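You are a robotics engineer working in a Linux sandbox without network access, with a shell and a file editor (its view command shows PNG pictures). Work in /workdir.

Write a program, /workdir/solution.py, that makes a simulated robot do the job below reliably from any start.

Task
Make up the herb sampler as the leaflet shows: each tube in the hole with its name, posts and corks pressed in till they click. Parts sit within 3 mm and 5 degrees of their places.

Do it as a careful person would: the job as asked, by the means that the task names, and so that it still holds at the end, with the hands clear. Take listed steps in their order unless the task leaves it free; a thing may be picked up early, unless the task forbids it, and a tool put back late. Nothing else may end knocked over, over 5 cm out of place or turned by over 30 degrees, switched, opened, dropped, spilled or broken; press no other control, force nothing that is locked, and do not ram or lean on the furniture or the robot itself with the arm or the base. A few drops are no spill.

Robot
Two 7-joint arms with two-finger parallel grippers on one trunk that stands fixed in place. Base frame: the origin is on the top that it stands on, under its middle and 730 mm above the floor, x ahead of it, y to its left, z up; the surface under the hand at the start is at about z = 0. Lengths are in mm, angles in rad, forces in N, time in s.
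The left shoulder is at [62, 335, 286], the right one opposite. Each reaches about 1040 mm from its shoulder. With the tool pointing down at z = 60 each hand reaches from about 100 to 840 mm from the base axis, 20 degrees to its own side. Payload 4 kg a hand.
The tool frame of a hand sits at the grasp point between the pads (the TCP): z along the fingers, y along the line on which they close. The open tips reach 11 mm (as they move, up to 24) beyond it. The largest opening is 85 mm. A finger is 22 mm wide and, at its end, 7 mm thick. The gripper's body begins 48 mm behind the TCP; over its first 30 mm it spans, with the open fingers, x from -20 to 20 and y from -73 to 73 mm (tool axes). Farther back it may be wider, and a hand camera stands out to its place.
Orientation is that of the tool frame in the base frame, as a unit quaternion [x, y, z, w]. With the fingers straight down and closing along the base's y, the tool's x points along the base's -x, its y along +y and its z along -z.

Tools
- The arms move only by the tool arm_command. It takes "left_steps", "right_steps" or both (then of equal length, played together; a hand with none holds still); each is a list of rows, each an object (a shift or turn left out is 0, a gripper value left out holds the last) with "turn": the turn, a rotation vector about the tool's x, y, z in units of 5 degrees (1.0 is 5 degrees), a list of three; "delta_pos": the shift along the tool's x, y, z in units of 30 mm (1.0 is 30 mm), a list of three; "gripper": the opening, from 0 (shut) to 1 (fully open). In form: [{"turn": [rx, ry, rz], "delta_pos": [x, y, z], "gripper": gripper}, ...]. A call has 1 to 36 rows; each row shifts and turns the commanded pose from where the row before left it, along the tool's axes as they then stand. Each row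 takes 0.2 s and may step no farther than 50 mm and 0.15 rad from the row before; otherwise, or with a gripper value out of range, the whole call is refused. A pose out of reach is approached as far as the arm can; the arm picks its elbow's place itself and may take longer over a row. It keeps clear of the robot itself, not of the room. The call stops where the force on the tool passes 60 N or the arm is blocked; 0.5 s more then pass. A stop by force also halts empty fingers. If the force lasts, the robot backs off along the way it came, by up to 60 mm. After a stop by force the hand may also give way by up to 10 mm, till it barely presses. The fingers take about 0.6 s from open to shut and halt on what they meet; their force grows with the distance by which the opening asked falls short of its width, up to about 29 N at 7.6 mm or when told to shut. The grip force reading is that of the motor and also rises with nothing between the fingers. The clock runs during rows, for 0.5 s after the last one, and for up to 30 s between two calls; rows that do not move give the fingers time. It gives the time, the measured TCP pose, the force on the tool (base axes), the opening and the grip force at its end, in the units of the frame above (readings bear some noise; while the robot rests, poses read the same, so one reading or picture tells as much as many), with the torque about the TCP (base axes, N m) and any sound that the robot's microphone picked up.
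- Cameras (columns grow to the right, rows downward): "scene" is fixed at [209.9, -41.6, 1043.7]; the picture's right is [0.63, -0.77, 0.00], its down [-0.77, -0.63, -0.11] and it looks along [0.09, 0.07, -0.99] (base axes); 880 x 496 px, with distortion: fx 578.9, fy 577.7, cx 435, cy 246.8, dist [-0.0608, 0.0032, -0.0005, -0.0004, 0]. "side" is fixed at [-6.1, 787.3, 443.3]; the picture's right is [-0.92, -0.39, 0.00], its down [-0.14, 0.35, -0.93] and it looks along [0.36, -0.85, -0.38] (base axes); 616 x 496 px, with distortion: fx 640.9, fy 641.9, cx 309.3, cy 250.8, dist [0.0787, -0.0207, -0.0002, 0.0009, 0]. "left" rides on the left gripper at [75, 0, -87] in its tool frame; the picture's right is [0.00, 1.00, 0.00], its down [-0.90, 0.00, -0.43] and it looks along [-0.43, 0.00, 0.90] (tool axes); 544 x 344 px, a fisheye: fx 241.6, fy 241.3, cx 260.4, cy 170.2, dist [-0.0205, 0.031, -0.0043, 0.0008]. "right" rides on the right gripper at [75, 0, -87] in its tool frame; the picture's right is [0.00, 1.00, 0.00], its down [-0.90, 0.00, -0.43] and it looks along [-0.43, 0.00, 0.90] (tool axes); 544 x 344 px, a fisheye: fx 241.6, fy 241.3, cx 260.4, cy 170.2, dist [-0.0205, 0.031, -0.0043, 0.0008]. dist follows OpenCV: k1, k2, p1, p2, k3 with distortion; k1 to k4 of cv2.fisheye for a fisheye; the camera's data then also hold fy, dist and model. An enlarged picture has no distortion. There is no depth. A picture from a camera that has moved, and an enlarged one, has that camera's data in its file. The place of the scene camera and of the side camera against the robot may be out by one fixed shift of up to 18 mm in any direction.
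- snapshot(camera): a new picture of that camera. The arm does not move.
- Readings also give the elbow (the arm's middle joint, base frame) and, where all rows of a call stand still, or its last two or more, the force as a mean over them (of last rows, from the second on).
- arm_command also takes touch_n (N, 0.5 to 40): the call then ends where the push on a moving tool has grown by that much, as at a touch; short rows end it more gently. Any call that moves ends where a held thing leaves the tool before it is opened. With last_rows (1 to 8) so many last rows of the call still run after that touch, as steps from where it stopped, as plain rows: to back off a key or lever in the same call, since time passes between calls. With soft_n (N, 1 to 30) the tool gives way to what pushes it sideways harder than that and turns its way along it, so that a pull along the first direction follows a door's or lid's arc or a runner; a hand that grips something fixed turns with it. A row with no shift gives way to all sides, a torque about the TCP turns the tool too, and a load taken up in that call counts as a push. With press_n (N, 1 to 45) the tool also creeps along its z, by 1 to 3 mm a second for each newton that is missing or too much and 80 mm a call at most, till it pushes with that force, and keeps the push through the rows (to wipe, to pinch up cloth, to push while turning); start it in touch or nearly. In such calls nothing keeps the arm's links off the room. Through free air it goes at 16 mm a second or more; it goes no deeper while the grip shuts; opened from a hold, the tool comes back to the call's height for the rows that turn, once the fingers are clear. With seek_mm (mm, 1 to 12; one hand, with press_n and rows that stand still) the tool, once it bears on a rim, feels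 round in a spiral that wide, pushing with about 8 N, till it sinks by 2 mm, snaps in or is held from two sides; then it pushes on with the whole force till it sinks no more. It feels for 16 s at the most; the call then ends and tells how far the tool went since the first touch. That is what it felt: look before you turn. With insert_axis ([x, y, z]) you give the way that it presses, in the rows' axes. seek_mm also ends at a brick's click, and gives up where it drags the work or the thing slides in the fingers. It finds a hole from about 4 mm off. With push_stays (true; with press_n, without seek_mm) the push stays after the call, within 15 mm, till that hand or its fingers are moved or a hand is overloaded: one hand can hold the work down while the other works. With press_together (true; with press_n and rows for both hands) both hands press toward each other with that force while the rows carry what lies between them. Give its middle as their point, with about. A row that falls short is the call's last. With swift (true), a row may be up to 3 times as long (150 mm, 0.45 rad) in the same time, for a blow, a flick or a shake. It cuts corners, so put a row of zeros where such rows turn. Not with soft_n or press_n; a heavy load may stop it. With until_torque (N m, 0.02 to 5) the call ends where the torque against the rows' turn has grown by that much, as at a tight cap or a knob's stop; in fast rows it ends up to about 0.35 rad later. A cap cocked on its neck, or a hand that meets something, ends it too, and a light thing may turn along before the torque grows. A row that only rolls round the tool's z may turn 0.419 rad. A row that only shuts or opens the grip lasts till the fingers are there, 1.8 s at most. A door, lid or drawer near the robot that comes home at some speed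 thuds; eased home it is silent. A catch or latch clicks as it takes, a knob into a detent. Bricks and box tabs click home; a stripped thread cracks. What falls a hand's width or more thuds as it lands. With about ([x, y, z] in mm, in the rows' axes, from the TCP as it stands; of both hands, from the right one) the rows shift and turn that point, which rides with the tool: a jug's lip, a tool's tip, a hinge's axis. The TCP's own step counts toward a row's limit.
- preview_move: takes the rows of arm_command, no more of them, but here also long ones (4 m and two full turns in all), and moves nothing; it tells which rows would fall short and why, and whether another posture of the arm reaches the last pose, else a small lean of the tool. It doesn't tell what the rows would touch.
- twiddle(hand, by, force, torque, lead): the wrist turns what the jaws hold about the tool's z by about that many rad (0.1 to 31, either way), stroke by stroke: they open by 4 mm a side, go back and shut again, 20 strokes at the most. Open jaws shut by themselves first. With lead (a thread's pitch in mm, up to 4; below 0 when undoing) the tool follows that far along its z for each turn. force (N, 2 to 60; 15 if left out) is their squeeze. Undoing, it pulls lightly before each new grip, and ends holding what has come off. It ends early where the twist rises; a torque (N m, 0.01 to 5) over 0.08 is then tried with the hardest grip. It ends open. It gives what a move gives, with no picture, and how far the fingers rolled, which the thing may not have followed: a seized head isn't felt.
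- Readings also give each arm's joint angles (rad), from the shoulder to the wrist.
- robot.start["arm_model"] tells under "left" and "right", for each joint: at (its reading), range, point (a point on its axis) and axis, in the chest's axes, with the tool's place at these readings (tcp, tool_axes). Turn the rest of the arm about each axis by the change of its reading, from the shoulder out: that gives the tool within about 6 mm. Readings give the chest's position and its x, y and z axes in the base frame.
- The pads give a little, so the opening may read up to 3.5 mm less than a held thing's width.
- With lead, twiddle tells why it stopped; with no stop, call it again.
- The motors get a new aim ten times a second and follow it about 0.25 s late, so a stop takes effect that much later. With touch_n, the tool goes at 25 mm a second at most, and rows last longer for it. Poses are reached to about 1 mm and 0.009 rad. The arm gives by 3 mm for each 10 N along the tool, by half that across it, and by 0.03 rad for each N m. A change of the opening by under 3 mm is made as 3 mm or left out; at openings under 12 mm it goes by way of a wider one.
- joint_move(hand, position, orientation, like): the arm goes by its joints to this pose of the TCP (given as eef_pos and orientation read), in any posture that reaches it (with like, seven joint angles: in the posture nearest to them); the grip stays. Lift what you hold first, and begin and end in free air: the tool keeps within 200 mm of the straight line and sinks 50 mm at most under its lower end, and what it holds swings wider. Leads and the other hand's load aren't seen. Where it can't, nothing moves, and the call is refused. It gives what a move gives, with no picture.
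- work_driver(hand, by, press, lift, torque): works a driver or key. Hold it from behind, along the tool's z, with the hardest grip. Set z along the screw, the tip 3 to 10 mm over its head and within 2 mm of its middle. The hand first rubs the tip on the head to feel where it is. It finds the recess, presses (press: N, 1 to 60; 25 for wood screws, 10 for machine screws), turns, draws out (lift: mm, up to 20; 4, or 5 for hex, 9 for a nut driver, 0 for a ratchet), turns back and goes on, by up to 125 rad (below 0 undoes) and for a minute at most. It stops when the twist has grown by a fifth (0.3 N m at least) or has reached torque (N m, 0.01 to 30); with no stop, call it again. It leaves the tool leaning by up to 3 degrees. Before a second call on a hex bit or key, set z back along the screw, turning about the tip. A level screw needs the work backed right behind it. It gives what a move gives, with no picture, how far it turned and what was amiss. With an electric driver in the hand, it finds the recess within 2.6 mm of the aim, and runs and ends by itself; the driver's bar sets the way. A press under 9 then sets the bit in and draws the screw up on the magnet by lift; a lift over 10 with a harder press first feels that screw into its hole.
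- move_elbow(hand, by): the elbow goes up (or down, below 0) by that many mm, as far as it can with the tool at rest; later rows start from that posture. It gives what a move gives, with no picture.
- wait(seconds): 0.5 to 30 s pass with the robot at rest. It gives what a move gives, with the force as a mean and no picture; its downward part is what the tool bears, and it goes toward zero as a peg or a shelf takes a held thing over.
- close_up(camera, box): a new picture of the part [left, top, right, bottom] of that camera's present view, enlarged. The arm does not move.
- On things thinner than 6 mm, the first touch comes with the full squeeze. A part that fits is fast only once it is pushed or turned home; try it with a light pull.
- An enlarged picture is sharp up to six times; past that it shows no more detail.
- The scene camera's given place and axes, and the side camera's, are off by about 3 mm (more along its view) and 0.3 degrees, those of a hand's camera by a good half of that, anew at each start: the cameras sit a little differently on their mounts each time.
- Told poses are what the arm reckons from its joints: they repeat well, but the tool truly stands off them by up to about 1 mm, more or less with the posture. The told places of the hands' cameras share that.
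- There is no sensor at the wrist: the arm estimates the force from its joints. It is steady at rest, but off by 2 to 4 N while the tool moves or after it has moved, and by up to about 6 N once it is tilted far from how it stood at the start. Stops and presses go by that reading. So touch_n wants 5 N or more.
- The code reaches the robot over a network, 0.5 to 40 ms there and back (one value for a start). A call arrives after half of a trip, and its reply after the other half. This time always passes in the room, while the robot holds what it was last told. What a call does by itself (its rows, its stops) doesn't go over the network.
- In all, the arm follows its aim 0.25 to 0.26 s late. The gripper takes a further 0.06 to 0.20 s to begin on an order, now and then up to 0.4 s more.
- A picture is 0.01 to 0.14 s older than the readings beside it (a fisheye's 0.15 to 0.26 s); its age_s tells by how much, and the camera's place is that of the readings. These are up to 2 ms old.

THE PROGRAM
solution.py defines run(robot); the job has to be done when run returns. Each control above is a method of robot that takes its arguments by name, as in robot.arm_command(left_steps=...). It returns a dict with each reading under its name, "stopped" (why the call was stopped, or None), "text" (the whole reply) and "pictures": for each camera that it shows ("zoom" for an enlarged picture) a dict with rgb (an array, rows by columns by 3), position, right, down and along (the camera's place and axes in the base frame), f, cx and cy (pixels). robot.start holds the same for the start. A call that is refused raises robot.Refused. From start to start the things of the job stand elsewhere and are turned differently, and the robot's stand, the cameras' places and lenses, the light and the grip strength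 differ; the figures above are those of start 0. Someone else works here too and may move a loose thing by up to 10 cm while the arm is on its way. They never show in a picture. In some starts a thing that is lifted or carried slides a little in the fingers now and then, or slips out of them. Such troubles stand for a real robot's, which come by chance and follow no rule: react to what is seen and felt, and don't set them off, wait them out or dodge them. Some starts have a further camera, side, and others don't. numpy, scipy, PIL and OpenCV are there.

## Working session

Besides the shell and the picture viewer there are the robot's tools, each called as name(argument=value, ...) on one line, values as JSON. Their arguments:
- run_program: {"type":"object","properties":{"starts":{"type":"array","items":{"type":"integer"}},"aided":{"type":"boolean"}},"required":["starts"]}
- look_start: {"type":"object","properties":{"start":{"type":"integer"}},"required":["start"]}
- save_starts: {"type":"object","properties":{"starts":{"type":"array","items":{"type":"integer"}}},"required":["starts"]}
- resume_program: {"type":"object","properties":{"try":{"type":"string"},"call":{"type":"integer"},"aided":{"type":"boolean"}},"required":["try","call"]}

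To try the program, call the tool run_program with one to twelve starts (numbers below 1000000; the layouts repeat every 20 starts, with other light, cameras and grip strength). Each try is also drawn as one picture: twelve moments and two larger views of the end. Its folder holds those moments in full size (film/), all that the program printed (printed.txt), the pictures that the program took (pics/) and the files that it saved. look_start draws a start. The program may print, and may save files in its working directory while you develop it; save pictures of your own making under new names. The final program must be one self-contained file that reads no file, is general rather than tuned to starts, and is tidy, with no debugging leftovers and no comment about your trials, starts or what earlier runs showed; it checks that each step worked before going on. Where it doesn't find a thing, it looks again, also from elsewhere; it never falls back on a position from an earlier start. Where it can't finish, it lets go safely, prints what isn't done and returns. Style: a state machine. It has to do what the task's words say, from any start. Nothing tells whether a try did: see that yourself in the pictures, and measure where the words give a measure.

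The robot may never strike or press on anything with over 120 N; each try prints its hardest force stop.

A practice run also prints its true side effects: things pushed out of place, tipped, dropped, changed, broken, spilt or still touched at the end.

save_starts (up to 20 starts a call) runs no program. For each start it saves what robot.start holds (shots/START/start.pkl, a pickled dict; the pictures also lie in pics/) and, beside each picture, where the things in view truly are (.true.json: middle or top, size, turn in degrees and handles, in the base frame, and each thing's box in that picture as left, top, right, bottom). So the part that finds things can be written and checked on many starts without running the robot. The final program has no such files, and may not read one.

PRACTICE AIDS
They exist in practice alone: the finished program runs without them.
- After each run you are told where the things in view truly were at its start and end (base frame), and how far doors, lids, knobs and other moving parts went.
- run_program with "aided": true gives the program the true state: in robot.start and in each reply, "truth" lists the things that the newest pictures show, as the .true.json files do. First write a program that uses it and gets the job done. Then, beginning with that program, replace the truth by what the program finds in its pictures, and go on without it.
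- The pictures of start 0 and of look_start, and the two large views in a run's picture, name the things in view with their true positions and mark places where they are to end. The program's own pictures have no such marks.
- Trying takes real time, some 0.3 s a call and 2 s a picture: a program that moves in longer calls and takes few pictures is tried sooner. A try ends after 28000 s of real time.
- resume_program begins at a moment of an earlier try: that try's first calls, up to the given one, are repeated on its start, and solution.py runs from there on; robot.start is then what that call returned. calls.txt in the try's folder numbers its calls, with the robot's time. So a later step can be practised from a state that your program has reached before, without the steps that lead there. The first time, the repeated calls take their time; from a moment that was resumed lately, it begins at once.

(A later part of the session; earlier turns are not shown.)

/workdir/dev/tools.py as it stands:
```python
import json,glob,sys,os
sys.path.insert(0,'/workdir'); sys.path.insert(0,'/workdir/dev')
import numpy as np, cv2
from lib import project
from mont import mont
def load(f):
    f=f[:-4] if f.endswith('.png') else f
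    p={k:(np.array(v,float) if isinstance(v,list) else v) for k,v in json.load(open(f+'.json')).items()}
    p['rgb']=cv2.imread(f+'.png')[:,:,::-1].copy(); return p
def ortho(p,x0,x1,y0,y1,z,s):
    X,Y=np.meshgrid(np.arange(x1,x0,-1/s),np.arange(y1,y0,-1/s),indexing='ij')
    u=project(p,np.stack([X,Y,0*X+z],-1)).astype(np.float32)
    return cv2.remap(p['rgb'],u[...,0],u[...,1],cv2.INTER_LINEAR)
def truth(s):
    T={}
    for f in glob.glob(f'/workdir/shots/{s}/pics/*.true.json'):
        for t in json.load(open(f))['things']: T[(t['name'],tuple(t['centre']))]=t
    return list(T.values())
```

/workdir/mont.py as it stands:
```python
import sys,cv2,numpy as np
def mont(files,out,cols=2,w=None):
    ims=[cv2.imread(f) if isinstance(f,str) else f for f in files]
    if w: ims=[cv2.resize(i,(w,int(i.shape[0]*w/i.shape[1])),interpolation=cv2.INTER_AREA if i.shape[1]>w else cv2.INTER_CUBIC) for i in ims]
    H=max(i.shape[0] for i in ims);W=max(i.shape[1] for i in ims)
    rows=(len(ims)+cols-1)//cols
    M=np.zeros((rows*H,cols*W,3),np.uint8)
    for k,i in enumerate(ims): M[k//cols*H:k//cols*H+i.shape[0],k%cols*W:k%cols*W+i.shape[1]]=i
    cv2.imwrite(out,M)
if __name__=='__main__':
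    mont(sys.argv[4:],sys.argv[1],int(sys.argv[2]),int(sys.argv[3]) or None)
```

```bash
cd /workdir; cat src/f_job.py
```

```text
# ---------------------------------------------------------------- the job

# The least scores that count: of a part from afar and from close by, of one in the rack that
# is expected there and of one that isn't, and of the rack itself.
FOUND, CONFIRMED, STILL_SEATED, NEWLY_SEATED, RACK_FOUND = 0.46, 0.4, 0.33, 0.45, 0.52
PLAIN = 0.55    # the score from which there is no need to look for a better match
MOST_TROUBLES, MOST_ROUNDS = 30, 150
# What is looked for, round by round: the kinds of parts, the grid of the search, the least score.
STOCKTAKING = (([TEMPLATES[RAIL]], 2.5, FOUND + 0.2), ([TEMPLATES[TUBE]], 1.2, FOUND + 0.06),
               ([TEMPLATES[TUBE] + FALLEN_TUBES], 2.4, FOUND),
               ([TEMPLATES[POST], TEMPLATES[CORK]], 1.2, FOUND))
LOOKOUT = Pose([300, 0, 470], tool_axes(0))
SEARCH_PLACES = list(itertools.product((-400, -140, 120, 380), (70, -130), [0]))
POKES = [0 * X] + [radius * heading(yaw) for radius, step in ((1.2, 90), (2.4, 45))
                   for yaw in range(0, 360, step)]


class Job:
    """The state machine. Each state is a method that returns the next state.

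    set_up -> survey -> calibrate -> choose -> approach -> grasp -> carry -> insert -> press
    and back to choose, till nothing is left: -> finish. A part that needs another grasp goes
    carry -> set_down -> choose. After each kind of part comes choose -> inspect, for one that
    is missing choose -> search, and after any trouble recover -> survey.
    """

    def __init__(self, robot):
        self.robot, self.room = robot, Room()
        self.room.arms = [Arm(robot, name, self.room) for name in ('left', 'right')]
        self.planner = Planner(self.room)
        self.arm = self.room.arms[0]
        self.palettes = {}
        self.plan = self.placing = self.part = self.origin = None
        self.doubts = []        # things that a closer look did not bear out
        self.lenience = 0.0     # how much lower a score will do, once the search has failed
        self.hint = None        # where a missing part is likely to be
        self.searched = self.inspected = self.grasped = False
        self.troubles = self.rounds = self.looks = self.misses = 0

    def run(self):
        state = self.set_up
        while state and self.troubles < MOST_TROUBLES + 3:
            try:
                state = state()
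            except Exception as trouble:    # whatever it is, the arm must not be left as it is
                print(f'{state.__name__}: {trouble}')
                if isinstance(trouble, Dropped):
                    self.hint = trouble.thing.pose.p
                self.troubles += 1
                state = self.recover if self.troubles < MOST_TROUBLES else self.finish
        for shape, seats in SEATS.items():
            left = len(seats) - sum(thing.done for thing in self.room.all(shape))
            if left:
                print(f'Not done: {left} of {len(seats)} {shape.name}s not in place.')

    # -- helpers

    def use(self, arm):
        """Go on with an arm while the other one stands aside."""
        if arm is not self.arm:
            self.arm.park()
        self.arm = arm
        return arm

    def park_both(self):
        for arm in sorted(self.room.arms, key=lambda arm: arm is not self.arm):
            arm.park()

    def table_picture(self, by_hand=False):
        """The whole table, by the scene camera or by a hand held high."""
        self.park_both()
        if by_hand:
            self.arm.travel(LOOKOUT)
            return self.arm.look().picture
        return self.robot.snapshot(camera='scene')['pictures']['scene']

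    def missing(self, shape):
        held = sum(arm.load is not None and arm.load.shape is shape for arm in self.room.arms)
        return len(SEATS[shape]) - len(self.room.all(shape)) - held

    def due(self):
        """The parts whose turn it is."""
        for shape in SEATS:
            things = [thing for thing in self.room.all(shape)
                      if not thing.done and self.room.free_seats(shape, thing)]
            if things or shape in (POST, RAIL) and self.missing(shape):
                return things
        return []

    def sightings(self, view, camera, templates, area, cell, count, but=None):
        """What may be parts like the templates, other than the things that are known."""
        palette, shape = self.palettes[camera], templates[0][0].shape
        others = [thing for thing in self.room.rivals(shape) if thing is not but]

        def plausible(thing):
            return ((not thing.is_fallen or palette.shows_herbs(view, thing)) and
                    not explained(view, thing, others))
        found = candidates(view, self.room, templates, area, cell, count, plausible)
        return [palette.judged(view, thing) for thing in filter(plausible, found)]

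    def take_stock(self, view, camera, area):
        """Add the missing parts that a picture shows in an area. Parts that were barely made out
        before give way to those that show better."""
        room = self.room
        for kinds, cell, least in STOCKTAKING:
            kinds = {templates[0][0].shape: templates for templates in kinds}
            if not any(map(self.missing, kinds)):
                continue
            found = [thing for shape in kinds for thing in room.all(shape)
                     if thing.seat is None and thing.score < PLAIN]
            room.things = [thing for thing in room.things if thing not in found]
            for shape in filter(self.missing, kinds):
                count = self.missing(shape) + 4
                for thing in self.sightings(view, camera, kinds[shape], area, cell, count):
                    thing.score -= 0.12 * sum(norm(doubt.pose.p - thing.pose.p) < 12
                                              for doubt in self.doubts if doubt.shape is shape)
                    found += [thing] * bool(thing.score > least - self.lenience)
            for thing in sorted(found, key=lambda thing: -thing.score):
                rivals = room.rivals(thing.shape)
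                if self.missing(thing.shape) and not explained(view, thing, rivals):
                    room.things.append(thing)

    def name_tubes(self):
        """Pair the tubes that aren't in place with the labels of their colours."""
        placed = {tube.seat for tube in self.room.all(TUBE) if tube.done}
        herbs = [number for number in range(len(TUBE_HOLES)) if number not in placed]
        tubes = [tube for tube in self.room.all(TUBE) + [self.arm.load]
                 if tube and tube.shape is TUBE and not tube.done]
        if tubes:
            for i, j in zip(*linear_sum_assignment([tube.hues[herbs] for tube in tubes])):
                tubes[i].herb = herbs[j]

    def recognise(self, view, thing):
        """The part that a close look shows at or near where a thing was thought to be."""
        shape, camera = thing.shape, self.arm.name
        guesses = [settled(view, self.room, thing.at(thing.pose.moved(lift * UP)), 2.6)
                   for lift in ((0, -12, 12) if thing.is_fallen else (0,))]
        if thing.seat is None and (shape is CORK or best_of(guesses).score < PLAIN):
            templates = TEMPLATES[shape] + FALLEN_TUBES * (shape is TUBE)
            guesses += self.sightings(view, camera, templates, around(thing.pose.p, 22),
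                                      max(0.8, shape.size / 55), 2, thing)
        return best_of(self.palettes[camera].judged(view, settled(view, self.room, guess, 1))
                       for guess in guesses)

    def held(self):
        return self.arm.load.at(self.arm.pose @ self.arm.load.pose)

    def measure_load(self):
        """See how the part sits in the fingers: it may have slid down or swung round."""
        arm = self.arm
        view = arm.look([self.held(), self.held().at(self.held().pose.moved(-20 * UP))], 12)
        held, (x, y, z) = self.held(), arm.pose.R.T
        turn = min(3, 120 / held.shape.size)

        def tried(pose, size):
            ways = freedoms([size * x, 0.4 * y, size * z], [size * turn * y, 0.3 * x, 0.3 * z])
            return fit([view], held.at(pose), ways, 3 * size)
        stayed = tried(held.pose, 1)
        poses = [held.pose.moved(-slide * UP) for slide in (0, 7, 14, 21, 28)]
        if stayed.score < FOUND:
            poses += [pose.moved(0, np.radians(k * turn) * y)
                      for pose in poses[:3] for k in (-12, -6, 6, 12)]
        slid = best_of(tried(pose, 2.5) for pose in poses)
        seen = tried(slid.pose, 1) if slid.score > stayed.score + 0.04 else stayed
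        if held.shape in (TUBE, CORK):
            grip = arm.pose.world(fingertip(arm.opening) * UP)
            seen = seen.at(steadied(held.pose, seen.pose, grip, view.pose.p))
        if seen.score > 0.35:
            arm.load = seen.at(arm.pose.inverse() @ seen.pose)
            if held.shape is TUBE:
                arm.load.hues = held.hues + self.palettes[arm.name].judged(view, seen).hues
                self.name_tubes()

    def aim(self):
        """Where the held part has to go, as the camera of its hand sees the rack."""
        room, held, number = self.room, self.held(), self.placing.seat
        view = self.arm.look(room.rack(), 8)
        base = sure_of(rack_seen(view, room, 5, [held]), RACK_FOUND, 'rack')
        turn = base.pose.R @ room.base.pose.R.T
        room.move_rack(base.pose)
        place = room.seat(held.shape, number).p
        if held.shape is CORK:
            place = self.tube_mouth(number) + (CORK.top - HANDLING[CORK].sink + 0.5) * UP
        return Pose(place, turn @ self.placing.target.R)

    def tube_mouth(self, number):
        """A tube has some play in the rack: see where its mouth is."""
        tube = next(tube for tube in self.room.all(TUBE) if tube.seat == number)
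        hiding = balls_of(part for part in self.room.rack()[1:] + [self.held()] if part is not tube)
        view = self.arm.look([Thing(CORK, tube.pose.moved(z * UP)) for z in (28, 48)], 8)
        swings = [np.r_[v, np.cross(UP, v) / TUBE.top] for v in (X, Y)]
        ways = np.vstack([freedoms([0.5 * X, 0.5 * Y, 0.4 * UP]), swings])
        return sure_of(fit([view], tube, ways, 4, hiding), 0.3, 'tube').pose.world(TUBE.top * UP)

    def check_seat(self, shape, number):
        """Bring what is believed of a seat into line with a close look at it."""
        room, arm = self.room, self.arm
        part = next((thing for thing in room.all(shape) if thing.seat == number), None)
        if not (shape in (RAIL, TUBE) if part else
                self.missing(shape) and number in room.free_seats(shape)):
            return
        seated = Thing(shape, room.seat(shape, number), seat=number)
        view = arm.look([seated], 16)
        hiding = balls_of(thing for thing in room.rack() if thing is not part and
                          (thing.shape is not TUBE or thing.seat != number or shape is RAIL))
        turn = min(1.5, 100 / shape.size)
        ways = freedoms([1.2 * X, 1.2 * Y, 2 * UP], [turn * X, turn * Y])
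        home, *high = (fit([view], seated.at(seated.pose.moved(lift * UP)), ways, 5, hiding)
                       for lift in (0, 6, 12))
        seen = self.palettes[arm.name].judged(view, best_of(
            [replace(home, score=home.score + 0.03)] + high))
        if part:
            room.things.remove(part)
        if seen.score > (STILL_SEATED if part else NEWLY_SEATED):
            sits = seen.pose.p[2] - seated.pose.p[2] < 3
            seen.hues = seen.hues + (part or seated).hues
            seen.done = sits and (shape is RAIL or shape is TUBE and np.argmin(seen.hues) == number)
            room.things.append(seen.at(seated.pose if sits else seen.pose))

    def let_go(self, pose, seat=None, done=False):
        """Open the hand, note where the part now is, and rise clear of it."""
        arm = self.arm
        self.part, arm.load = replace(arm.load, pose=pose, seat=seat, done=done), None
        self.room.things.append(self.part)
        arm.grip(HANDLING[self.part.shape].width + WIDE_GAP)
        arm.rise(50)
        self.part.done |= seat is not None and self.heard_click()

    def heard_click(self):
        clicked, self.room.clicked = self.room.clicked, False
        return clicked

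    # -- states

    def set_up(self):
        """Find the board with its cups and rings, the leaflet and the base; after a failure,
        with another camera."""
        room, picture = self.room, self.table_picture(by_hand=self.troubles % 2 == 1)
        board = sure_of(find_board(View(picture)), FOUND, 'board')
        fix = Pose((BOARD.top - board.pose.p[2]) * UP)
        view, board = View(picture, fix), board.at(fix @ board.pose)
        room.board, leaflet = board, sure_of(find_leaflet(view, board), RACK_FOUND, 'leaflet')
        base = best_of(candidates(view, room, TEMPLATES[BASE], WORK_AREA, 2.5, 3))
        base = sure_of(base, RACK_FOUND, 'base')
        room.base = max((base, base.at(base.pose @ Pose(R=leaning(180)))),
                        key=lambda turned: np.ptp(Palette(view, turned).labels))
        room.things = [room.base, leaflet] + [
            Thing(shape, board.pose @ Pose([*place, BOARD.top + shape.top]))
            for shape, places in ((CUP, CUP_PLACES), (RING, RING_PLACES)) for place in places]
        return self.survey

    def survey(self):
        """Find the rack and the loose parts; the board tells how far the scene camera is out."""
        room, picture = self.room, overview(self.robot, View(self.table_picture()))
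        board = board_seen(View(picture), room.board)
        whole = View(picture, Pose(room.board.pose.p - board.pose.p))
        base = find_rack(whole, room, 130)
        if base.score > RACK_FOUND:
            room.move_rack(base.pose)
        self.palettes.setdefault('scene', Palette(whole, room.base))
        before = [thing for thing in room.things if thing.shape in SEATS and thing.seat is None]
        room.things = [thing for thing in room.things if thing not in before]
        self.take_stock(whole, 'scene', WORK_AREA)
        for new, old in itertools.product(room.all(POST), before):
            if old.shape is POST and new.seat is None and norm(new.pose.p - old.pose.p) < 20:
                new.pose, new.top_known = same_way_up(new.pose, old.pose), old.top_known
        self.searched = self.inspected = False
        return self.calibrate

    def calibrate(self):
        """Learn from views of the base how each hand's camera sits, and where the board is for
        the hands."""
        room = self.room
        for arm in [arm for arm in room.arms if arm.name not in self.palettes]:
            self.use(arm)
            arm.mount_error, tools, sightings = Pose(), [], []
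            for yaw in (0, np.copysign(90, arm.rest[1]), 180):
                arm.travel(Pose(room.base.pose.p + [30, 0, 160], tool_axes(yaw)), FULL_OPENING)
                view = arm.look([room.base], 30)
                base = find_rack(view, room, 36)
                base = fit([view], base, freedoms(4 * np.eye(3), 0.3 * np.eye(3)), 8)
                sightings.append(sure_of(base, 0.6, 'base').pose)
                tools.append(arm.pose)
            arm.mount_error = mount_error(tools, sightings)
            bases = [tool @ arm.mount_error @ tool.inverse() @ seen
                     for tool, seen in zip(tools, sightings)]
            if max(norm(base.p - bases[-1].p) for base in bases) > 2.5:
                raise Trouble('the base moved while it was measured')
            view, board = arm.look(), room.board
            for reach in (24, 5):
                ways = freedoms([reach / 2 * X, reach / 2 * Y], [0.3 * UP])
                board = fit([view], board, ways, reach)
            shift = Pose(board.pose.p - room.board.pose.p)
            room.board = board
            for thing in room.things:
                thing.pose = shift @ thing.pose
            room.move_rack(bases[-1])
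            self.palettes[arm.name] = Palette(arm.look([room.base]), room.base)
        return self.choose

    def choose(self):
        """Pick the next part, the hand and the grasp."""
        room = self.room
        self.name_tubes()
        self.rounds += 1
        if self.rounds > MOST_ROUNDS:
            return self.finish
        if self.arm.load:
            return self.carry
        due, missing = self.due(), any(map(self.missing, SEATS))
        new_stage = not due or self.part and self.part.shape is not due[0].shape
        if not self.inspected and (new_stage or missing and not self.searched):
            return self.inspect
        if missing and not self.searched:
            return self.search
        if not due and missing and self.lenience < 0.14:
            self.lenience, self.doubts = self.lenience + 0.05, []
            return self.survey
        if not due:
            return self.finish
        for self.part in due:
            if self.part.shape in (POST, CORK) and self.part.seat is not None and (
                    self.part.pose.axis[2] > 0):
                return self.press
        self.plan = self.planner.best_grasp(due) or self.planner.clearing(due)
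        if not self.plan:
            self.doubts += due
            raise Trouble(f'there is no way to grasp a {due[0].shape.name}')
        self.looks = self.misses = 0
        return self.approach

    def inspect(self):
        """See from the side whether the parts in the rack sit right, and whether a missing one
        has come to lie in its seat."""
        room, arm = self.room, self.arm
        if self.grasped:
            tools = [Pose(room.base.pose.world(80 * UP), room.base.pose.R @ tool_axes(yaw, -15)) @
                     Pose([25, 0, -135]) for yaw in (90, -90)]
            arm.travel(tools[np.argmin(arm.costs(tools, FULL_OPENING))], FULL_OPENING)
            base = rack_seen(arm.look(room.rack()), room, 5)
            room.move_rack(sure_of(base, RACK_FOUND, 'rack').pose)
            for shape, seats in SEATS.items():
                for number in range(len(seats)):
                    self.check_seat(shape, number)
        self.inspected = True
        return self.choose

    def search(self):
        """Look for missing parts with the hands' cameras, the likeliest places first."""
        room = self.room
        if self.hint is None:
            self.hint = room.board.pose.world([260 if self.missing(TUBE) else -260, 0, 0])
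        middles = room.board.pose.world(SEARCH_PLACES)
        for middle in sorted([self.hint, *middles], key=lambda p: norm((p - self.hint)[:2])):
            arm = self.use(min(room.arms, key=lambda arm: norm(arm.rest - middle)))
            tool = arm.pick_yaw(np.r_[middle[:2], 300])
            arm.travel(tool @ Pose(-25 * X), FULL_OPENING)
            frame = Thing(Plate('area', (260, 260, 40)), Pose([*middle[:2], 20]))
            self.take_stock(arm.look([frame]), arm.name, around(middle, 135))
            if not any(map(self.missing, SEATS)):
                break
        self.hint, self.searched = None, True
        return self.choose

    def approach(self):
        """Hover over the part, measure it, and plan the grasp again."""
        arm, thing = self.use(self.plan.arm), self.plan.thing
        self.doubts.append(thing)
        arm.travel(self.plan.back(HOVER), self.plan.opening)
        seen = self.recognise(arm.look([thing], 28), thing)
        if seen.score < CONFIRMED - self.lenience:
            self.hint, thing.seat = thing.pose.p, None
            raise Trouble(f'the {thing.shape.name} is not where it was')
        self.doubts.pop()
        thing.pose = same_way_up(seen.pose, thing.pose) if thing.shape is POST else seen.pose
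        thing.hues = thing.hues + seen.hues
        self.name_tubes()
        self.plan = self.planner.best_grasp([thing])
        if not self.plan:
            return self.choose
        self.looks += 1
        gap, angle = self.plan.arm.pose.apart(self.plan.back(HOVER))
        return self.grasp if self.looks > 2 or gap < 40 and angle < 35 else self.approach

    def grasp(self):
        """Go in along the fingers, shut them and lift the part."""
        plan = self.plan
        arm, handling = self.use(plan.arm), HANDLING[plan.thing.shape]
        self.grasped, self.inspected, self.room.clicked = True, False, False
        arm.travel(plan.back(HOVER), plan.opening)
        arm.move(plan.back(32))
        if arm.feel(plan.tool, 10, 4) and norm(arm.pose.p - plan.tool.p) > 2.5:
            arm.shunned.append(plan.tool)
            arm.move(plan.back(HOVER))
            raise Trouble(f'the fingers met something on the way to the {plan.thing.shape.name}')
        tool = arm.pose
        arm.grip(0)
        if not -4.5 < arm.opening - handling.width < 3:
            self.doubts.append(plan.thing)
            arm.grip(plan.opening)
            arm.move(plan.back(HOVER))
            raise Trouble(f'the fingers did not get hold of the {plan.thing.shape.name}')
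        place = tool.local(plan.thing.pose.p) * [1, 0, 1]
        swing = rotation(rotation_vector(tool.R.T @ plan.tool.R) * Y)
        arm.load = replace(plan.load, pose=Pose(place, swing @ plan.load.pose.R), seat=None)
        arm.load_width = arm.opening
        self.room.things.remove(plan.thing)
        self.origin = self.held().pose
        arm.rise(45)
        if plan.thing.shape is POST and plan.thing.seat is not None and rack_seen(
                arm.look(self.room.rack()), self.room, 5, [self.held()]).score < 0.3:
            arm.feel(tool, 8, 2)
            self.let_go(self.room.seat(POST, plan.thing.seat), plan.thing.seat, True)
            raise Trouble('the post is fast after all: the base came up with it')
        return self.carry

    def carry(self):
        """Bring the part to above where it goes, and see how it sits in the fingers."""
        arm = self.arm
        self.placing = (self.planner.best_placing(arm, self.misses > 3) or
                        Placing(0, self.origin, None))
        tool = self.placing.target @ arm.load.pose.inverse()
        above, beside = (40, 0) if self.placing.seat is None else HANDLING[arm.load.shape].outlook
        arm.travel(tool.moved(above * UP + np.copysign(beside, tool.R[0, 1]) * tool.R[:, 1]))
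        before = arm.load
        self.measure_load()
        if max(before.pose.apart(arm.load.pose)) > 6 or arm.load.herb != before.herb:
            return self.choose
        return self.set_down if self.placing.seat is None else self.insert

    def set_down(self):
        """Put the part on a free spot, to take it anew."""
        arm = self.arm
        tool = self.placing.target @ arm.load.pose.inverse()
        arm.move(tool.moved(12 * UP))
        arm.feel(tool.moved(-0.5 * UP), 7, 1.5)
        self.let_go(self.placing.target)
        return self.choose

    def insert(self):
        """Lower the part into its seat; where it lands on the rim, try a little to the side."""
        arm, shape, number = self.arm, self.arm.load.shape, self.placing.seat
        handling = HANDLING[shape]
        home = self.aim() @ arm.load.pose.inverse()
        arm.move(home.moved((handling.sink + 18) * UP))
        for offset in POKES[:1 + 4 * self.misses]:
            aimed = home.moved(offset)
            for height in (9, 3):
                arm.move(aimed.moved((handling.sink + height) * UP))
            short = arm.push(aimed, handling.push)
            if self.room.clicked or -4 < short < handling.slack:
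                self.let_go(self.room.seat(shape, number), number, shape in (RAIL, TUBE))
                return self.choose
            arm.move(aimed.moved((handling.sink + 9) * UP))
            if short < 0:
                break
        self.misses += 1
        return self.choose

    def press(self):
        """Press a post or a cork with the shut fingers till it clicks. A post that won't click
        stands upside down."""
        arm, part = self.arm, self.part
        place = part.pose.p + (part.shape.top + fingertip(0)) * UP
        tool = arm.pick_yaw(place + 20 * UP).moved(-20 * UP)
        arm.travel(tool.moved(25 * UP), 0)
        for force in (24,) if part.shape is POST else (26, 36):
            arm.move(tool.moved(8 * UP))
            there = arm.push(tool, force) > -5
            if self.room.clicked or not there:
                break
        arm.rise(40)
        if there and self.heard_click():
            part.done = True
        elif there and part.shape is POST:
            part.pose, part.top_known = part.pose @ Pose(R=leaning(0, 180)), True
        else:
            self.room.things.remove(part)
            raise Trouble(f'the {part.shape.name} did not click')
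        return self.choose

    def recover(self):
        """Get clear of everything and look again."""
        arm = self.arm
        if not arm.load:
            arm.grip(min(arm.opening + WIDE_GAP, FULL_OPENING))
        if arm.pose.p[2] < 200:
            arm.rise(60)
        return self.survey if self.room.base else self.set_up

    def finish(self):
        """Put back what a hand still holds, and take the hands away."""
        arm = self.arm
        if arm.load:
            if self.troubles <= MOST_TROUBLES:
                arm.travel((self.origin @ arm.load.pose.inverse()).moved(45 * UP))
            arm.feel(arm.pose.moved(-arm.pose.p[2] * UP), 8, 3)
            self.let_go(self.held().pose)
        self.park_both()
        return None


def run(robot):
    Job(robot).run()
```

```bash
cd /workdir; cat dev/debug.py dev/inject.py dev/ed.py dev/rp.py dev/cover.py dev/mir.py dev/vv.sh
```

```text
# ======== development only
import time as _time, traceback as _tb, pickle as _pk
import builtins as _b
def print(*a):
    with open('log.txt','a') as f: _b.print(*a,file=f)
    if a and isinstance(a[0],str) and not a[0].startswith((' ','END')) and not a[0][0].isdigit(): _b.print(_N[0],' '.join(map(str,a))[:90])
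np.set_printoptions(precision=2,suppress=True,linewidth=200)
def _d(t):
    if t is None: return 'None'
    a=t.pose.axis; return '%s %s tilt %.1f az %.0f sc %.2f'%(t.shape.name,t.pose.p.round(1),np.degrees(np.arccos(np.clip(a[2],-1,1))),azimuth(a if isinstance(t.shape,Turned) else t.pose.R[:,0]),t.score)
def _p(p): return '%s (%.0f,%.0f)'%(p.p.round(1),*tool_angles(p.R))
_N=[0]; _T=[0.]; _K=[0]
class _Spy:
    def __init__(s,r): s._r=r; s.start=r.start; s.Refused=r.Refused
    def __getattr__(s,n):
        f=getattr(s._r,n)
        def g(**k):
            _N[0]+=1
            try: r=f(**k)
            except s._r.Refused as e: print('      refused',n,str(e)[:150]); raise
            _T[0]=r.get('t',_T[0])
            if n in('joint_move',): print('      ',n)
            if r.get('stopped') and 'as much as was asked' not in r['stopped']: print('      STOP',r['stopped'][:200])
            for l in r.get('text','').splitlines():
                if n not in('preview_move','snapshot','close_up') and not l.startswith(('t:','stopped','left_','right_','chest','left joints','right joints','hardest press','stops so far')) and not(n=='move_elbow' and 'out of reach' in l) and not l.startswith(('zzz',)): print('      ',l[:90])
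            if 'left_elbow' in r:
                with open('arms.txt','a') as fh: _b.print(_N[0],n,len(k.get('left_steps',k.get('right_steps',[]))),*[x for h in('left','right') for q in('_eef_pos','_orientation','_elbow','_joint angles') for x in r[h+q]],file=fh)
            if 'touch_n' in k: print('       F',r['left_ft_force' if 'left_steps' in k else 'right_ft_force'])
            return r
        return g
def _shot(view,things,tag):
    im=np.ascontiguousarray(view.rgb[:,:,::-1]).copy()
    for t in things:
        P,T,w=t.outline(view.pose.p,max(1.5,t.shape.size/30)); ok=view.shows(P)
        for u in view.project(P[ok]): cv2.circle(im,(int(u[0]*16),int(u[1]*16)),14,(255,0,0),-1,cv2.LINE_AA,4)
    _K[0]+=1; cv2.putText(im,'%d %s %s'%(_N[0],tag,' '.join('%.2f'%t.score for t in things[:3])),(4,18),0,.6,(0,255,0),2)
    cv2.imwrite('v%03d_%s.jpg'%(_K[0],tag),im)
def _ser(t): return t and dict(shape=t.shape.name,p=t.pose.p,R=t.pose.R,score=t.score,hues=t.hues,herb=t.herb,top_known=t.top_known,seat=t.seat,done=t.done)
def _dump(job,view,tag,**k):
    pal={n:(p.wood,p.labels) for n,p in job.palettes.items()}
    pic=dict(view.picture); pic['rgb']=cv2.imencode('.png',view.rgb)[1]
    _pk.dump(dict(picture=pic,pose=(view.pose.p,view.pose.R),blockers=view.blockers,things=[_ser(t) for t in job.room.things],board=_ser(job.room.board),pal=pal,arm=job.arm.name,tool=(job.arm.pose.p,job.arm.pose.R),call=_N[0],**k),open('d%03d_%s.pkl'%(_K[0],tag),'wb'))
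def _wrap(cls,name,after=None,before=None):
    f=getattr(cls,name)
    def g(self,*a,**k):
        if before: before(self,*a,**k)
        try: r=f(self,*a,**k)
        except Exception as e:
            if not isinstance(e,Trouble) and 'Refused' not in type(e).__name__: print(' '+_tb.format_exc()); print('BUG',repr(e)[:80])
            raise
        if after: after(self,r,*a,**k)
        return r
    g.__name__=name; setattr(cls,name,g)
for _n in 'set_up survey calibrate choose search approach grasp carry set_down insert press inspect recover finish'.split():
    if hasattr(Job,_n): _wrap(Job,_n,before=lambda s,n=_n:print('%d t%.0f c%.0f %s'%(_N[0],_T[0],_time.process_time(),n.upper())))
_V=[None]
_wrap(Arm,'look',after=lambda s,r,*a,**k:_V.__setitem__(0,r))
_wrap(Job,'take_stock',after=lambda s,r,v,*a:([print('   ',_d(t),np.sqrt(t.hues).round() if t.shape is TUBE else '') for t in s.room.things if t.shape in SEATS and t.seat is None],_shot(v,[t for t in s.room.things],'stock'),_dump(s,v,'stock',args=a)))
_wrap(Job,'calibrate',after=lambda s,r:print('    fix',[a.mount_error.p for a in s.room.arms],_d(s.room.base),_d(s.room.board)))
_wrap(Planner,'best_grasp',after=lambda s,r,*a:print('    plan',r and '%.1f %s %s open %.0f %s herb %s'%(r.cost,r.arm.name,_p(r.tool),r.opening,_d(r.thing),r.thing.herb)))
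_wrap(Planner,'best_placing',after=lambda s,r,a,*_:print('    placing',r and '%.1f seat %s %s'%(r.cost,r.seat,_p(r.target@a.load.pose.inverse()))))
_wrap(Job,'recognise',after=lambda s,r,v,t:(print('    seen',_d(r),'moved',(r.pose.p-t.pose.p).round(1),np.sqrt(r.hues).round() if r.shape is TUBE else ''),_shot(v,[r],'seen'),_dump(s,v,'seen',index=s.room.things.index(t),result=_ser(r))))
_L=[None]
_wrap(Job,'measure_load',before=lambda s:_L.__setitem__(0,s.arm.load),after=lambda s,r:(print('    load w%.1f'%s.arm.opening,(s.arm.load.pose.p-_L[0].pose.p).round(2),np.degrees(rotation_vector(s.arm.load.pose.R@_L[0].pose.R.T)).round(1),'sc %.2f'%s.arm.load.score,'KEPT' if s.arm.load is _L[0] else ''),_shot(_V[0],[s.held()],'load'),_dump(s,_V[0],'load',before=_ser(_L[0]),result=_ser(s.arm.load))))
_rs=rack_seen
def rack_seen(view,room,reach,others=(),change=Pose()):
    r=_rs(view,room,reach,others,change)
    if others: print('    rack',(r.pose.p-room.base.pose.p).round(2),'%.2f deg sc %.2f'%(r.pose.apart(room.base.pose)[1],r.score)); _shot(view,[r],'rack')
    return r
_fit=fit; _F=[None]
def fit(*a,**k): _F[0]=_fit(*a,**k); return _F[0]
_wrap(Job,'tube_mouth',after=lambda s,r,n:(print('    mouth',(r-s.room.seat(TUBE,n).world(TUBE.top*UP)).round(2),'sc %.2f'%_F[0].score),_shot(_V[0],[_F[0]],'mouth'),_dump(s,_V[0],'mouth',result=_ser(_F[0]),held=_ser(s.held()))))
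_B=[None]
_wrap(Arm,'feel',before=lambda s,g,*a:_B.__setitem__(0,s.pose.p-g.p),after=lambda s,r,g,f,st:print('    feel %dN from %s to %s %s'%(f,_B[0].round(2),(s.pose.p-g.p).round(2),'TOUCH' if r else '')))
def _seat(s,r,sh,n):
    if not _F[0]: return
    t=next((t for t in s.room.all(sh) if t.seat==n),None)
    print('    seat',n,sh.name,t and ('%.2f'%t.score,t.done,t.herb,(t.pose.p-s.room.seat(sh,n).p).round(1))); _shot(_V[0],[t or _F[0]],'seat'); _dump(s,_V[0],'seat',result=_ser(t),shape=sh.name,number=n)
_wrap(Job,'check_seat',before=lambda s,*a:_F.__setitem__(0,None),after=_seat)
MOST_TROUBLES=7
def run(robot):
    try: Job(_Spy(robot)).run()
    except Exception as e: print(' '+_tb.format_exc()); print('CRASH',repr(e)[:100])
    print('END calls',_N[0],'t',_T[0])

# ---- fault injection
_RNG=[None]; _TODO={}; _ARM=[None]
_carry=Job.carry
def carry(s):
    if _RNG[0] is None:
        _RNG[0]=np.random.default_rng(int(s.robot.start['pictures']['scene']['rgb'].sum()))
        _TODO.update({sh:int(_RNG[0].integers(0,n)) for sh,n in INJECT})
    sh=s.arm.load.shape
    if sh in _TODO:
        _TODO[sh]-=1
        if _TODO[sh]==-1: _ARM[0]=_RNG[0].uniform(.05,1)
    return _carry(s)
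Job.carry=carry
_follow=Arm.follow
def follow(s,path,opening=None):
    if _ARM[0] is not None and s.load and len(path)>2:
        k=max(1,int(_ARM[0]*len(path))); _ARM[0]=None
        rows=s.rows(in_steps([s.pose]+path))[:36]; k=max(0,min(k,len(rows))-4); rows[k]['gripper']=(s.opening+12)/85; lost,s.load=s.load,None
        s.command(rows[:k+5]); print('INJECT drop',lost.shape.name,(s.pose@lost.pose).p.round()); s.grip(0)
        raise Dropped(lost.at(s.pose@lost.pose))
    return _follow(s,path,opening)
Arm.follow=follow
MOST_TROUBLES=14
def sub(f,a,b):
    f='/workdir/src/'+f; s=open(f).read(); assert s.count(a)==1,(f,a,s.count(a)); open(f,'w').write(s.replace(a,b))
exec(open('/workdir/dev/dv.py').read())
SH={s.name:s for s in(BOARD,BASE,RAIL,LEAFLET,POST,CORK,TUBE,CUP,RING)}
def th(d): return d and Thing(SH[d['shape']],Pose(d['p'],d['R']),d['score'],d['hues'],d['herb'],d['top_known'],d['seat'],d['done'])
class D:
    def __init__(s,f):
        s.f=f.split('runs/')[-1]; s.d=d=pickle.load(open(f,'rb')); s.tool=Pose(*d['tool']); s._v=None
        s.room=Room(); s.room.things=[th(t) for t in d['things']]; s.room.board=th(d['board']); s.room.base=s.room.things[0]
        s.result=th(d.get('result')); s.pal={}
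        for n,(w,l) in d['pal'].items(): p=Palette.__new__(Palette); p.wood,p.labels=w,l; s.pal[n]=p
    @property
    def view(s):
        if s._v is None:
            p=dict(s.d['picture']); p['rgb']=cv2.imdecode(p['rgb'],1); s._v=View(p,Pose(),s.d['blockers']); s._v.pose=Pose(*s.d['pose'])
        return s._v
def dumps(runs,tag):
    for f in sorted(glob.glob(f'/workdir/runs/{runs}/d*_{tag}.pkl')): yield D(f)
import sys; A=sys.argv[1:]; sys.argv=['x','0','0']
exec(open('/workdir/dev/ksim.py').read().split('for seed in (range')[0])
R=Sim(S); J=R.job=Dry(R); J.lay,J.rng=layout(int(A[0])); J.click=False; J.aside=0; J.costs=[]
J.set_up(); J.park_both(); room=J.room
room.things=[t for t in room.things if t.shape not in (POST,CORK)]
shape={'post':POST,'cork':CORK}[A[1]]; pitch=float(A[2])
if len(A)>3: TILTS=eval(A[3])
print(desc(room.board))
ys=np.arange(-480,-150,30)+room.board.pose.p[1]
print('    ',' '.join('%4d'%y for y in ys))
for x in np.arange(-190,221,30)+room.board.pose.p[0]:
    row=[]
    for y in ys:
        bad=0
        for az in range(0,180 if shape is POST else 360,15 if shape is POST else 30):
            p=np.array([x,y,0.]); p[2]=shape.height(pitch)+10*(room.inside(p)>0)
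            t=Thing(shape,Pose(p,leaning(az,pitch)))
            bad+=not any(J.planner.ends(g.load,t) for a in room.arms[::-1] for g in J.planner.grasps(a,t))
        row.append(bad)
    print('%4d'%x,' '.join('%4s'%(b or '.') for b in row),flush=True)
import sys,glob,numpy as np
for f in sorted(sum((glob.glob(f'/workdir/runs/{r}_*/arms.txt') for r in sys.argv[1:]),[])):
    R=[l.split() for l in open(f)]; out=[]
    for h,o in(('L',3),('R',20)):
        A=np.array([[float(x) for x in r[o:o+17]] for r in R]); m=abs(A[:,12])>1.9
        for i in np.flatnonzero(m[1:]&~m[:-1])+1:
            j=i+np.argmin(np.r_[m[i:],False]); k=i
            while k>0 and abs(A[k,12])>0.8 and i-k<14: k-=1
            out.append(f"{h} {R[i][0]}-{R[min(j,len(R)-1)][0]}({R[min(j,len(R)-1)][1][:5]}) from {A[k,:3].round()} j {A[k,10:13].round(1)} to {A[i,:3].round()} j {A[i,10:13].round(1)}")
    print(f.split('/')[-2],len(out)); [print('   ',o) for o in out]
#!/bin/bash
# montage of the overlay pictures of a run: vv.sh RUN GLOB [cols] [width]
cd /workdir/runs/$1; python3 /workdir/mont.py /workdir/pics/a.png ${3:-4} ${4:-420} $(ls v*.jpg | grep -E "$2" | head -${P:-16})
```

```bash
cd /workdir; cat dev/dv.py; ls runs/043_start565/ runs/043_start565/pics | head -80; cat runs/043_start565/printed.txt | head -20; sed -n 1,5p runs/043_start565/calls.txt
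```

```text
import sys,glob,time,json,os,pickle
sys.path.insert(0,'/workdir'); sys.path.insert(0,'/workdir/dev')
from tools import load,truth,mont
for f in sorted(glob.glob('/workdir/src/[a-z]_*.py')): exec(compile(open(f).read(),f,'exec'))
np.set_printoptions(precision=2,suppress=True,linewidth=200)
def overlay(view,things,s=1,crop=None,step=1.5,blockers=NO_BALLS,col=(255,0,0),im=None):
    if im is None: im=cv2.resize(view.rgb[:,:,::-1],None,fx=s,fy=s,interpolation=cv2.INTER_CUBIC)
    for t in things:
        P,T,w=t.outline(view.pose.p,step); ok=view.shows(P,blockers)
        for u,ww in zip((view.project(P[ok])+.5)*s-.5,w[ok]): cv2.circle(im,(int(u[0]*16),int(u[1]*16)),12,col if ww>.6 else (0,160,0),-1,cv2.LINE_AA,4)
    if crop:
        u=view.project(things[0].pose.p)*s; r=crop/view.pixel(things[0].pose.p)*s
        im=cv2.getRectSubPix(im,(int(2*r),int(2*r)),(float(u[0]),float(u[1])))
    return im
def desc(t):
    a=t.pose.axis; return '%s %s tilt %.1f az %.1f sc %.2f'%(t.shape.name,t.pose.p,np.degrees(np.arccos(np.clip(a[2],-1,1))),azimuth(a if isinstance(t.shape,Turned) else t.pose.R[:,0]),t.score)
def from_truth(t):
    n=t['name']; c=np.array(t['centre'],float); yaw=t['yaw']
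    if 'board' in n: return Thing(BOARD,Pose([*c[:2],5],leaning(90)))
    if 'base' in n: return Thing(BASE,Pose(c,leaning(yaw)))
    if 'rail' in n: return Thing(RAIL,Pose(c,leaning(yaw)))
    if 'leaflet' in n: return Thing(LEAFLET,Pose(c-26*heading(yaw+90),leaning(yaw+90,-62)@leaning(90)))
    if 'tube' in n: return Thing(TUBE,Pose([*c[:2],67.5]))
    if 'post' in n: return Thing(POST,Pose(c,leaning(yaw+90,90)))
    if 'cork' in n: return Thing(CORK,Pose(c,leaning(yaw-90,t['tilt'])))
def data(d):
    D=pickle.load(open(f'/workdir/runs/{d}/data.pkl','rb')); D['things']=[from_truth(t) for t in D['truth']]; return D
def hview(l,err=Pose()):
    T=Pose(*l['tool']); b=carried(hand_balls(l['opening']),*stacked([T]))[0]
    return View(l['picture'],T@err@T.inverse(),b[norm(b[:,:3]-l['picture']['position'])>45])
I3=np.eye(3)
def calib(D,hand,n=3):
    base=[t for t in D['things'] if t.shape is BASE][0]; T=[];S=[]
    for l in [l for l in D['looks'] if l['tag']=='cal' and l['hand']==hand][:n]:
        v=hview(l); t=fit([v],base,freedoms(4*I3,.3*I3),8); T.append(Pose(*l['tool'])); S.append(t.pose)
    return mount_error(T,S)
def resid(v,t,reach=1.0,step=.7):
    P,T,w=t.outline(v.pose.p,step); ok=v.shows(P); P,T,w=P[ok],T[ok],w[ok]; px=v.pixel(t.pose.p)
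    n,o,s=v.edges_near(P,T,reach/px); k=np.argmax(s*np.exp(-(o*px/reach)**2),1); i=np.arange(len(P))
    J=np.stack([((v.project(P+.01*a)-v.project(P))*n).sum(1)*100 for a in t.pose.R.T],1)
    return t.pose.local(P),J,o[i,k],s[i,k]
class FakeRobot:
    def __init__(s,D): s.D=D; s.start={}
    def snapshot(s,camera): return {'pictures':{'scene':s.D['scene']}}
    def close_up(s,camera,box):
        H,W=s.D['scene']['rgb'].shape[:2]
        k=(int((box[0]+box[2])/2//(W/4)),int((box[1]+box[3])/2//(H/4)))
        return {'pictures':{'zoom':s.D['tiles'].get(k) or next(iter(s.D['tiles'].values()))}}
def sdata(d):
    D=pickle.load(open(f'/workdir/runs/{d}/data.pkl','rb')); names=[t['name'] for t in D['truth']]
    D['truth']+= [t for t in D['truth0'] if t['name'] not in names]
    D['things']=[from_truth(t) for t in D['truth']]; return D
RUNS=sorted(os.path.basename(p) for p in glob.glob('/workdir/runs/017_*'))
runs/043_start565/:
calls.txt
film
film.png
pics
printed.txt
solution.py

runs/043_start565/pics:
000_left.json
000_left.png
000_right.json
000_right.png
000_scene.json
000_scene.png
000_side.json
000_side.png
009_scene.json
009_scene.png
010_scene.json
010_scene.png
011_zoom.json
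011_zoom.png
012_zoom.json
012_zoom.png
013_zoom.json
013_zoom.png
014_zoom.json
014_zoom.png
015_zoom.json
015_zoom.png
016_zoom.json
016_zoom.png
017_zoom.json
017_zoom.png
018_zoom.json
018_zoom.png
019_zoom.json
019_zoom.png
020_zoom.json
020_zoom.png
021_zoom.json
021_zoom.png
022_zoom.json
022_zoom.png
023_zoom.json
023_zoom.png
024_zoom.json
024_zoom.png
032_zoom.json
032_zoom.png
038_zoom.json
038_zoom.png
042_zoom.json
042_zoom.png
045_left.json
045_left.png
047_zoom.json
047_zoom.png
060_zoom.json
060_zoom.png
066_zoom.json
066_zoom.png
071_zoom.json
071_zoom.png
073_right.json
073_right.png
075_zoom.json
075_zoom.png
081_zoom.json
081_zoom.png
099_zoom.json
099_zoom.png
1000_zoom.json
1000_zoom.png
1001_zoom.json
1001_zoom.png
1002_zoom.json
1002_zoom.png
1003_zoom.json
inspect: the rack is not in sight
inspect: the rack is not in sight
inspect: the rack is not in sight
inspect: the rack is not in sight
inspect: the rack is not in sight
inspect: the rack is not in sight
inspect: the rack is not in sight
inspect: the rack is not in sight
inspect: the rack is not in sight
inspect: the rack is not in sight
inspect: the rack is not in sight
inspect: the rack is not in sight
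inspect: the rack is not in sight
inspect: the rack is not in sight
inspect: the rack is not in sight
inspect: the rack is not in sight
inspect: the rack is not in sight
inspect: the rack is not in sight
inspect: the rack is not in sight
inspect: the rack is not in sight
1 0.1 s preview_move
2 3.1 s arm_command
3 4.6 s arm_command
4 4.6 s preview_move
5 7.0 s move_elbow
```

```bash
cd /workdir; sed -n 300,445p runs/043_start565/calls.txt | cut -c1-170
```

```text
300 341.6 s arm_command
301 343.8 s arm_command
302 345.2 s arm_command
303 346.1 s arm_command
304 346.1 s preview_move
305 347.1 s arm_command
306 348.3 s arm_command
307 349.3 s wait
308 349.3 s close_up
309 350.4 s wait
310 350.4 s close_up
311 351.5 s arm_command
312 352.2 s arm_command
313 352.9 s arm_command
314 356.4 s arm_command
315 357.2 s arm_command
316 357.2 s preview_move
317 357.9 s arm_command
318 358.8 s arm_command
319 359.8 s wait
320 359.9 s close_up
321 360.9 s wait
322 361.0 s close_up
323 362.1 s arm_command
324 362.8 s arm_command
325 363.5 s arm_command
326 367.0 s arm_command
327 367.8 s arm_command
328 367.8 s preview_move
329 368.6 s arm_command
330 369.6 s arm_command
331 370.6 s wait
332 370.6 s close_up
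333 371.7 s wait
334 371.7 s close_up
335 372.6 s arm_command
336 373.4 s arm_command
337 374.1 s arm_command
338 377.8 s arm_command
339 378.5 s arm_command
340 378.6 s preview_move
341 379.3 s arm_command
342 383.6 s arm_command
343 384.9 s move_elbow
344 386.5 s arm_command
345 387.5 s wait
346 387.5 s close_up
347 388.6 s wait
348 388.6 s close_up
349 389.6 s arm_command
350 390.3 s arm_command
351 391.0 s arm_command
352 394.5 s arm_command
353 395.4 s arm_command
354 395.4 s preview_move
355 396.7 s move_elbow
356 397.4 s arm_command
357 402.5 s arm_command
358 403.4 s move_elbow
359 404.5 s arm_command
360 405.5 s wait
361 405.5 s close_up
362 406.3 s arm_command
363 408.7 s arm_command
364 409.6 s arm_command
365 411.3 s arm_command
366 411.4 s preview_move
367 412.2 s move_elbow
368 412.9 s arm_command
369 413.9 s move_elbow
370 414.7 s arm_command
371 415.7 s wait
372 415.8 s close_up
373 415.9 s preview_move
374 416.6 s arm_command
375 418.0 s arm_command
376 420.4 s arm_command
377 421.5 s arm_command
378 422.2 s arm_command
379 422.2 s preview_move
380 423.9 s arm_command
381 425.1 s arm_command
382 426.2 s wait
383 426.2 s close_up
384 427.3 s wait
385 427.3 s close_up
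386 428.2 s arm_command
387 429.7 s arm_command
388 430.4 s arm_command
389 433.9 s arm_command
390 435.3 s arm_command
391 436.9 s arm_command
392 437.0 s preview_move
393 437.9 s arm_command
394 441.0 s arm_command
395 442.0 s wait
396 442.1 s close_up
397 442.8 s arm_command
398 442.8 s preview_move
399 443.8 s arm_command
400 447.2 s arm_command
401 447.2 s snapshot
402 447.3 s close_up
403 447.3 s close_up
404 447.4 s close_up
405 447.4 s close_up
406 447.4 s close_up
407 447.5 s close_up
408 447.5 s close_up
409 447.6 s close_up
410 447.6 s close_up
411 447.6 s close_up
412 447.7 s close_up
413 447.7 s close_up
414 447.7 s close_up
415 447.8 s close_up
416 452.1 s preview_move
417 454.8 s arm_command
418 456.4 s arm_command
419 457.5 s wait
420 457.5 s close_up
421 458.2 s arm_command
422 458.3 s preview_move
423 459.3 s arm_command
424 462.0 s arm_command
425 462.0 s snapshot
426 462.1 s close_up
427 462.1 s close_up
428 462.1 s close_up
429 462.2 s close_up
430 462.2 s close_up
431 462.2 s close_up
432 462.3 s close_up
433 462.3 s close_up
434 462.4 s close_up
435 462.4 s close_up
436 462.4 s close_up
437 462.5 s close_up
438 462.5 s close_up
439 462.6 s close_up
440 467.0 s preview_move
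441 470.3 s arm_command
442 471.9 s arm_command
443 473.0 s wait
444 473.0 s close_up
445 473.8 s arm_command
```

```bash
cd /workdir; ls runs/043_start565/pics/*.png | sed 's/.*\///' | sort -n | awk '$0+0>300 && $0+0<560' | tr '\n' ' '; cd runs/043_start565/pics; python3 /workdir/mont.py /workdir/pics/a.png 3 560 333_zoom.png 345_zoom.png 412_zoom.png 424_zoom.png 437_zoom.png ../film.png; cat 333_zoom.json; cat /workdir/tools.py | head -40
```

```text
306_zoom.png 308_zoom.png 327_zoom.png 333_zoom.png 345_zoom.png 347_zoom.png 358_zoom.png 360_zoom.png 370_zoom.png 372_zoom.png 385_zoom.png 387_zoom.png 401_zoom.png 412_zoom.png 424_zoom.png 426_zoom.png 437_zoom.png 443_scene.png 444_zoom.png 445_zoom.png 446_zoom.png 447_zoom.png 448_zoom.png 449_zoom.png 450_zoom.png 451_zoom.png 452_zoom.png 453_zoom.png 454_zoom.png 455_zoom.png 456_zoom.png 457_zoom.png 462_zoom.png 467_scene.png 468_zoom.png 469_zoom.png 470_zoom.png 471_zoom.png 472_zoom.png 473_zoom.png 474_zoom.png 475_zoom.png 476_zoom.png 477_zoom.png 478_zoom.png 479_zoom.png 480_zoom.png 481_zoom.png 486_zoom.png 491_scene.png 492_zoom.png 493_zoom.png 494_zoom.png 495_zoom.png 496_zoom.png 497_zoom.png 498_zoom.png 499_zoom.png 500_zoom.png 501_zoom.png 502_zoom.png 503_zoom.png 504_zoom.png 505_zoom.png 510_zoom.png 515_scene.png 516_zoom.png 517_zoom.png 518_zoom.png 519_zoom.png 520_zoom.png 521_zoom.png 522_zoom.png 523_zoom.png 524_zoom.png 525_zoom.png 526_zoom.png 527_zoom.png 528_zoom.png 529_zoom.png 534_zoom.png 539_scene.png 540_zoom.png 541_zoom.png 542_zoom.png 543_zoom.png 544_zoom.png 545_zoom.png 546_zoom.png 547_zoom.png 548_zoom.png 549_zoom.png 550_zoom.png 551_zoom.png 552_zoom.png 553_zoom.png 558_zoom.png {"position": [412.3, 5.4, 181.9], "right": [-0.9919, -0.1275, -0.0007], "down":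 [-0.1156, 0.8973, 0.4259], "along": [-0.0537, 0.4225, -0.9047], "f": 327.7, "cx": 271.6, "cy": 290.9, "age_s": 0.189}cat: /workdir/tools.py: No such file or directory
```

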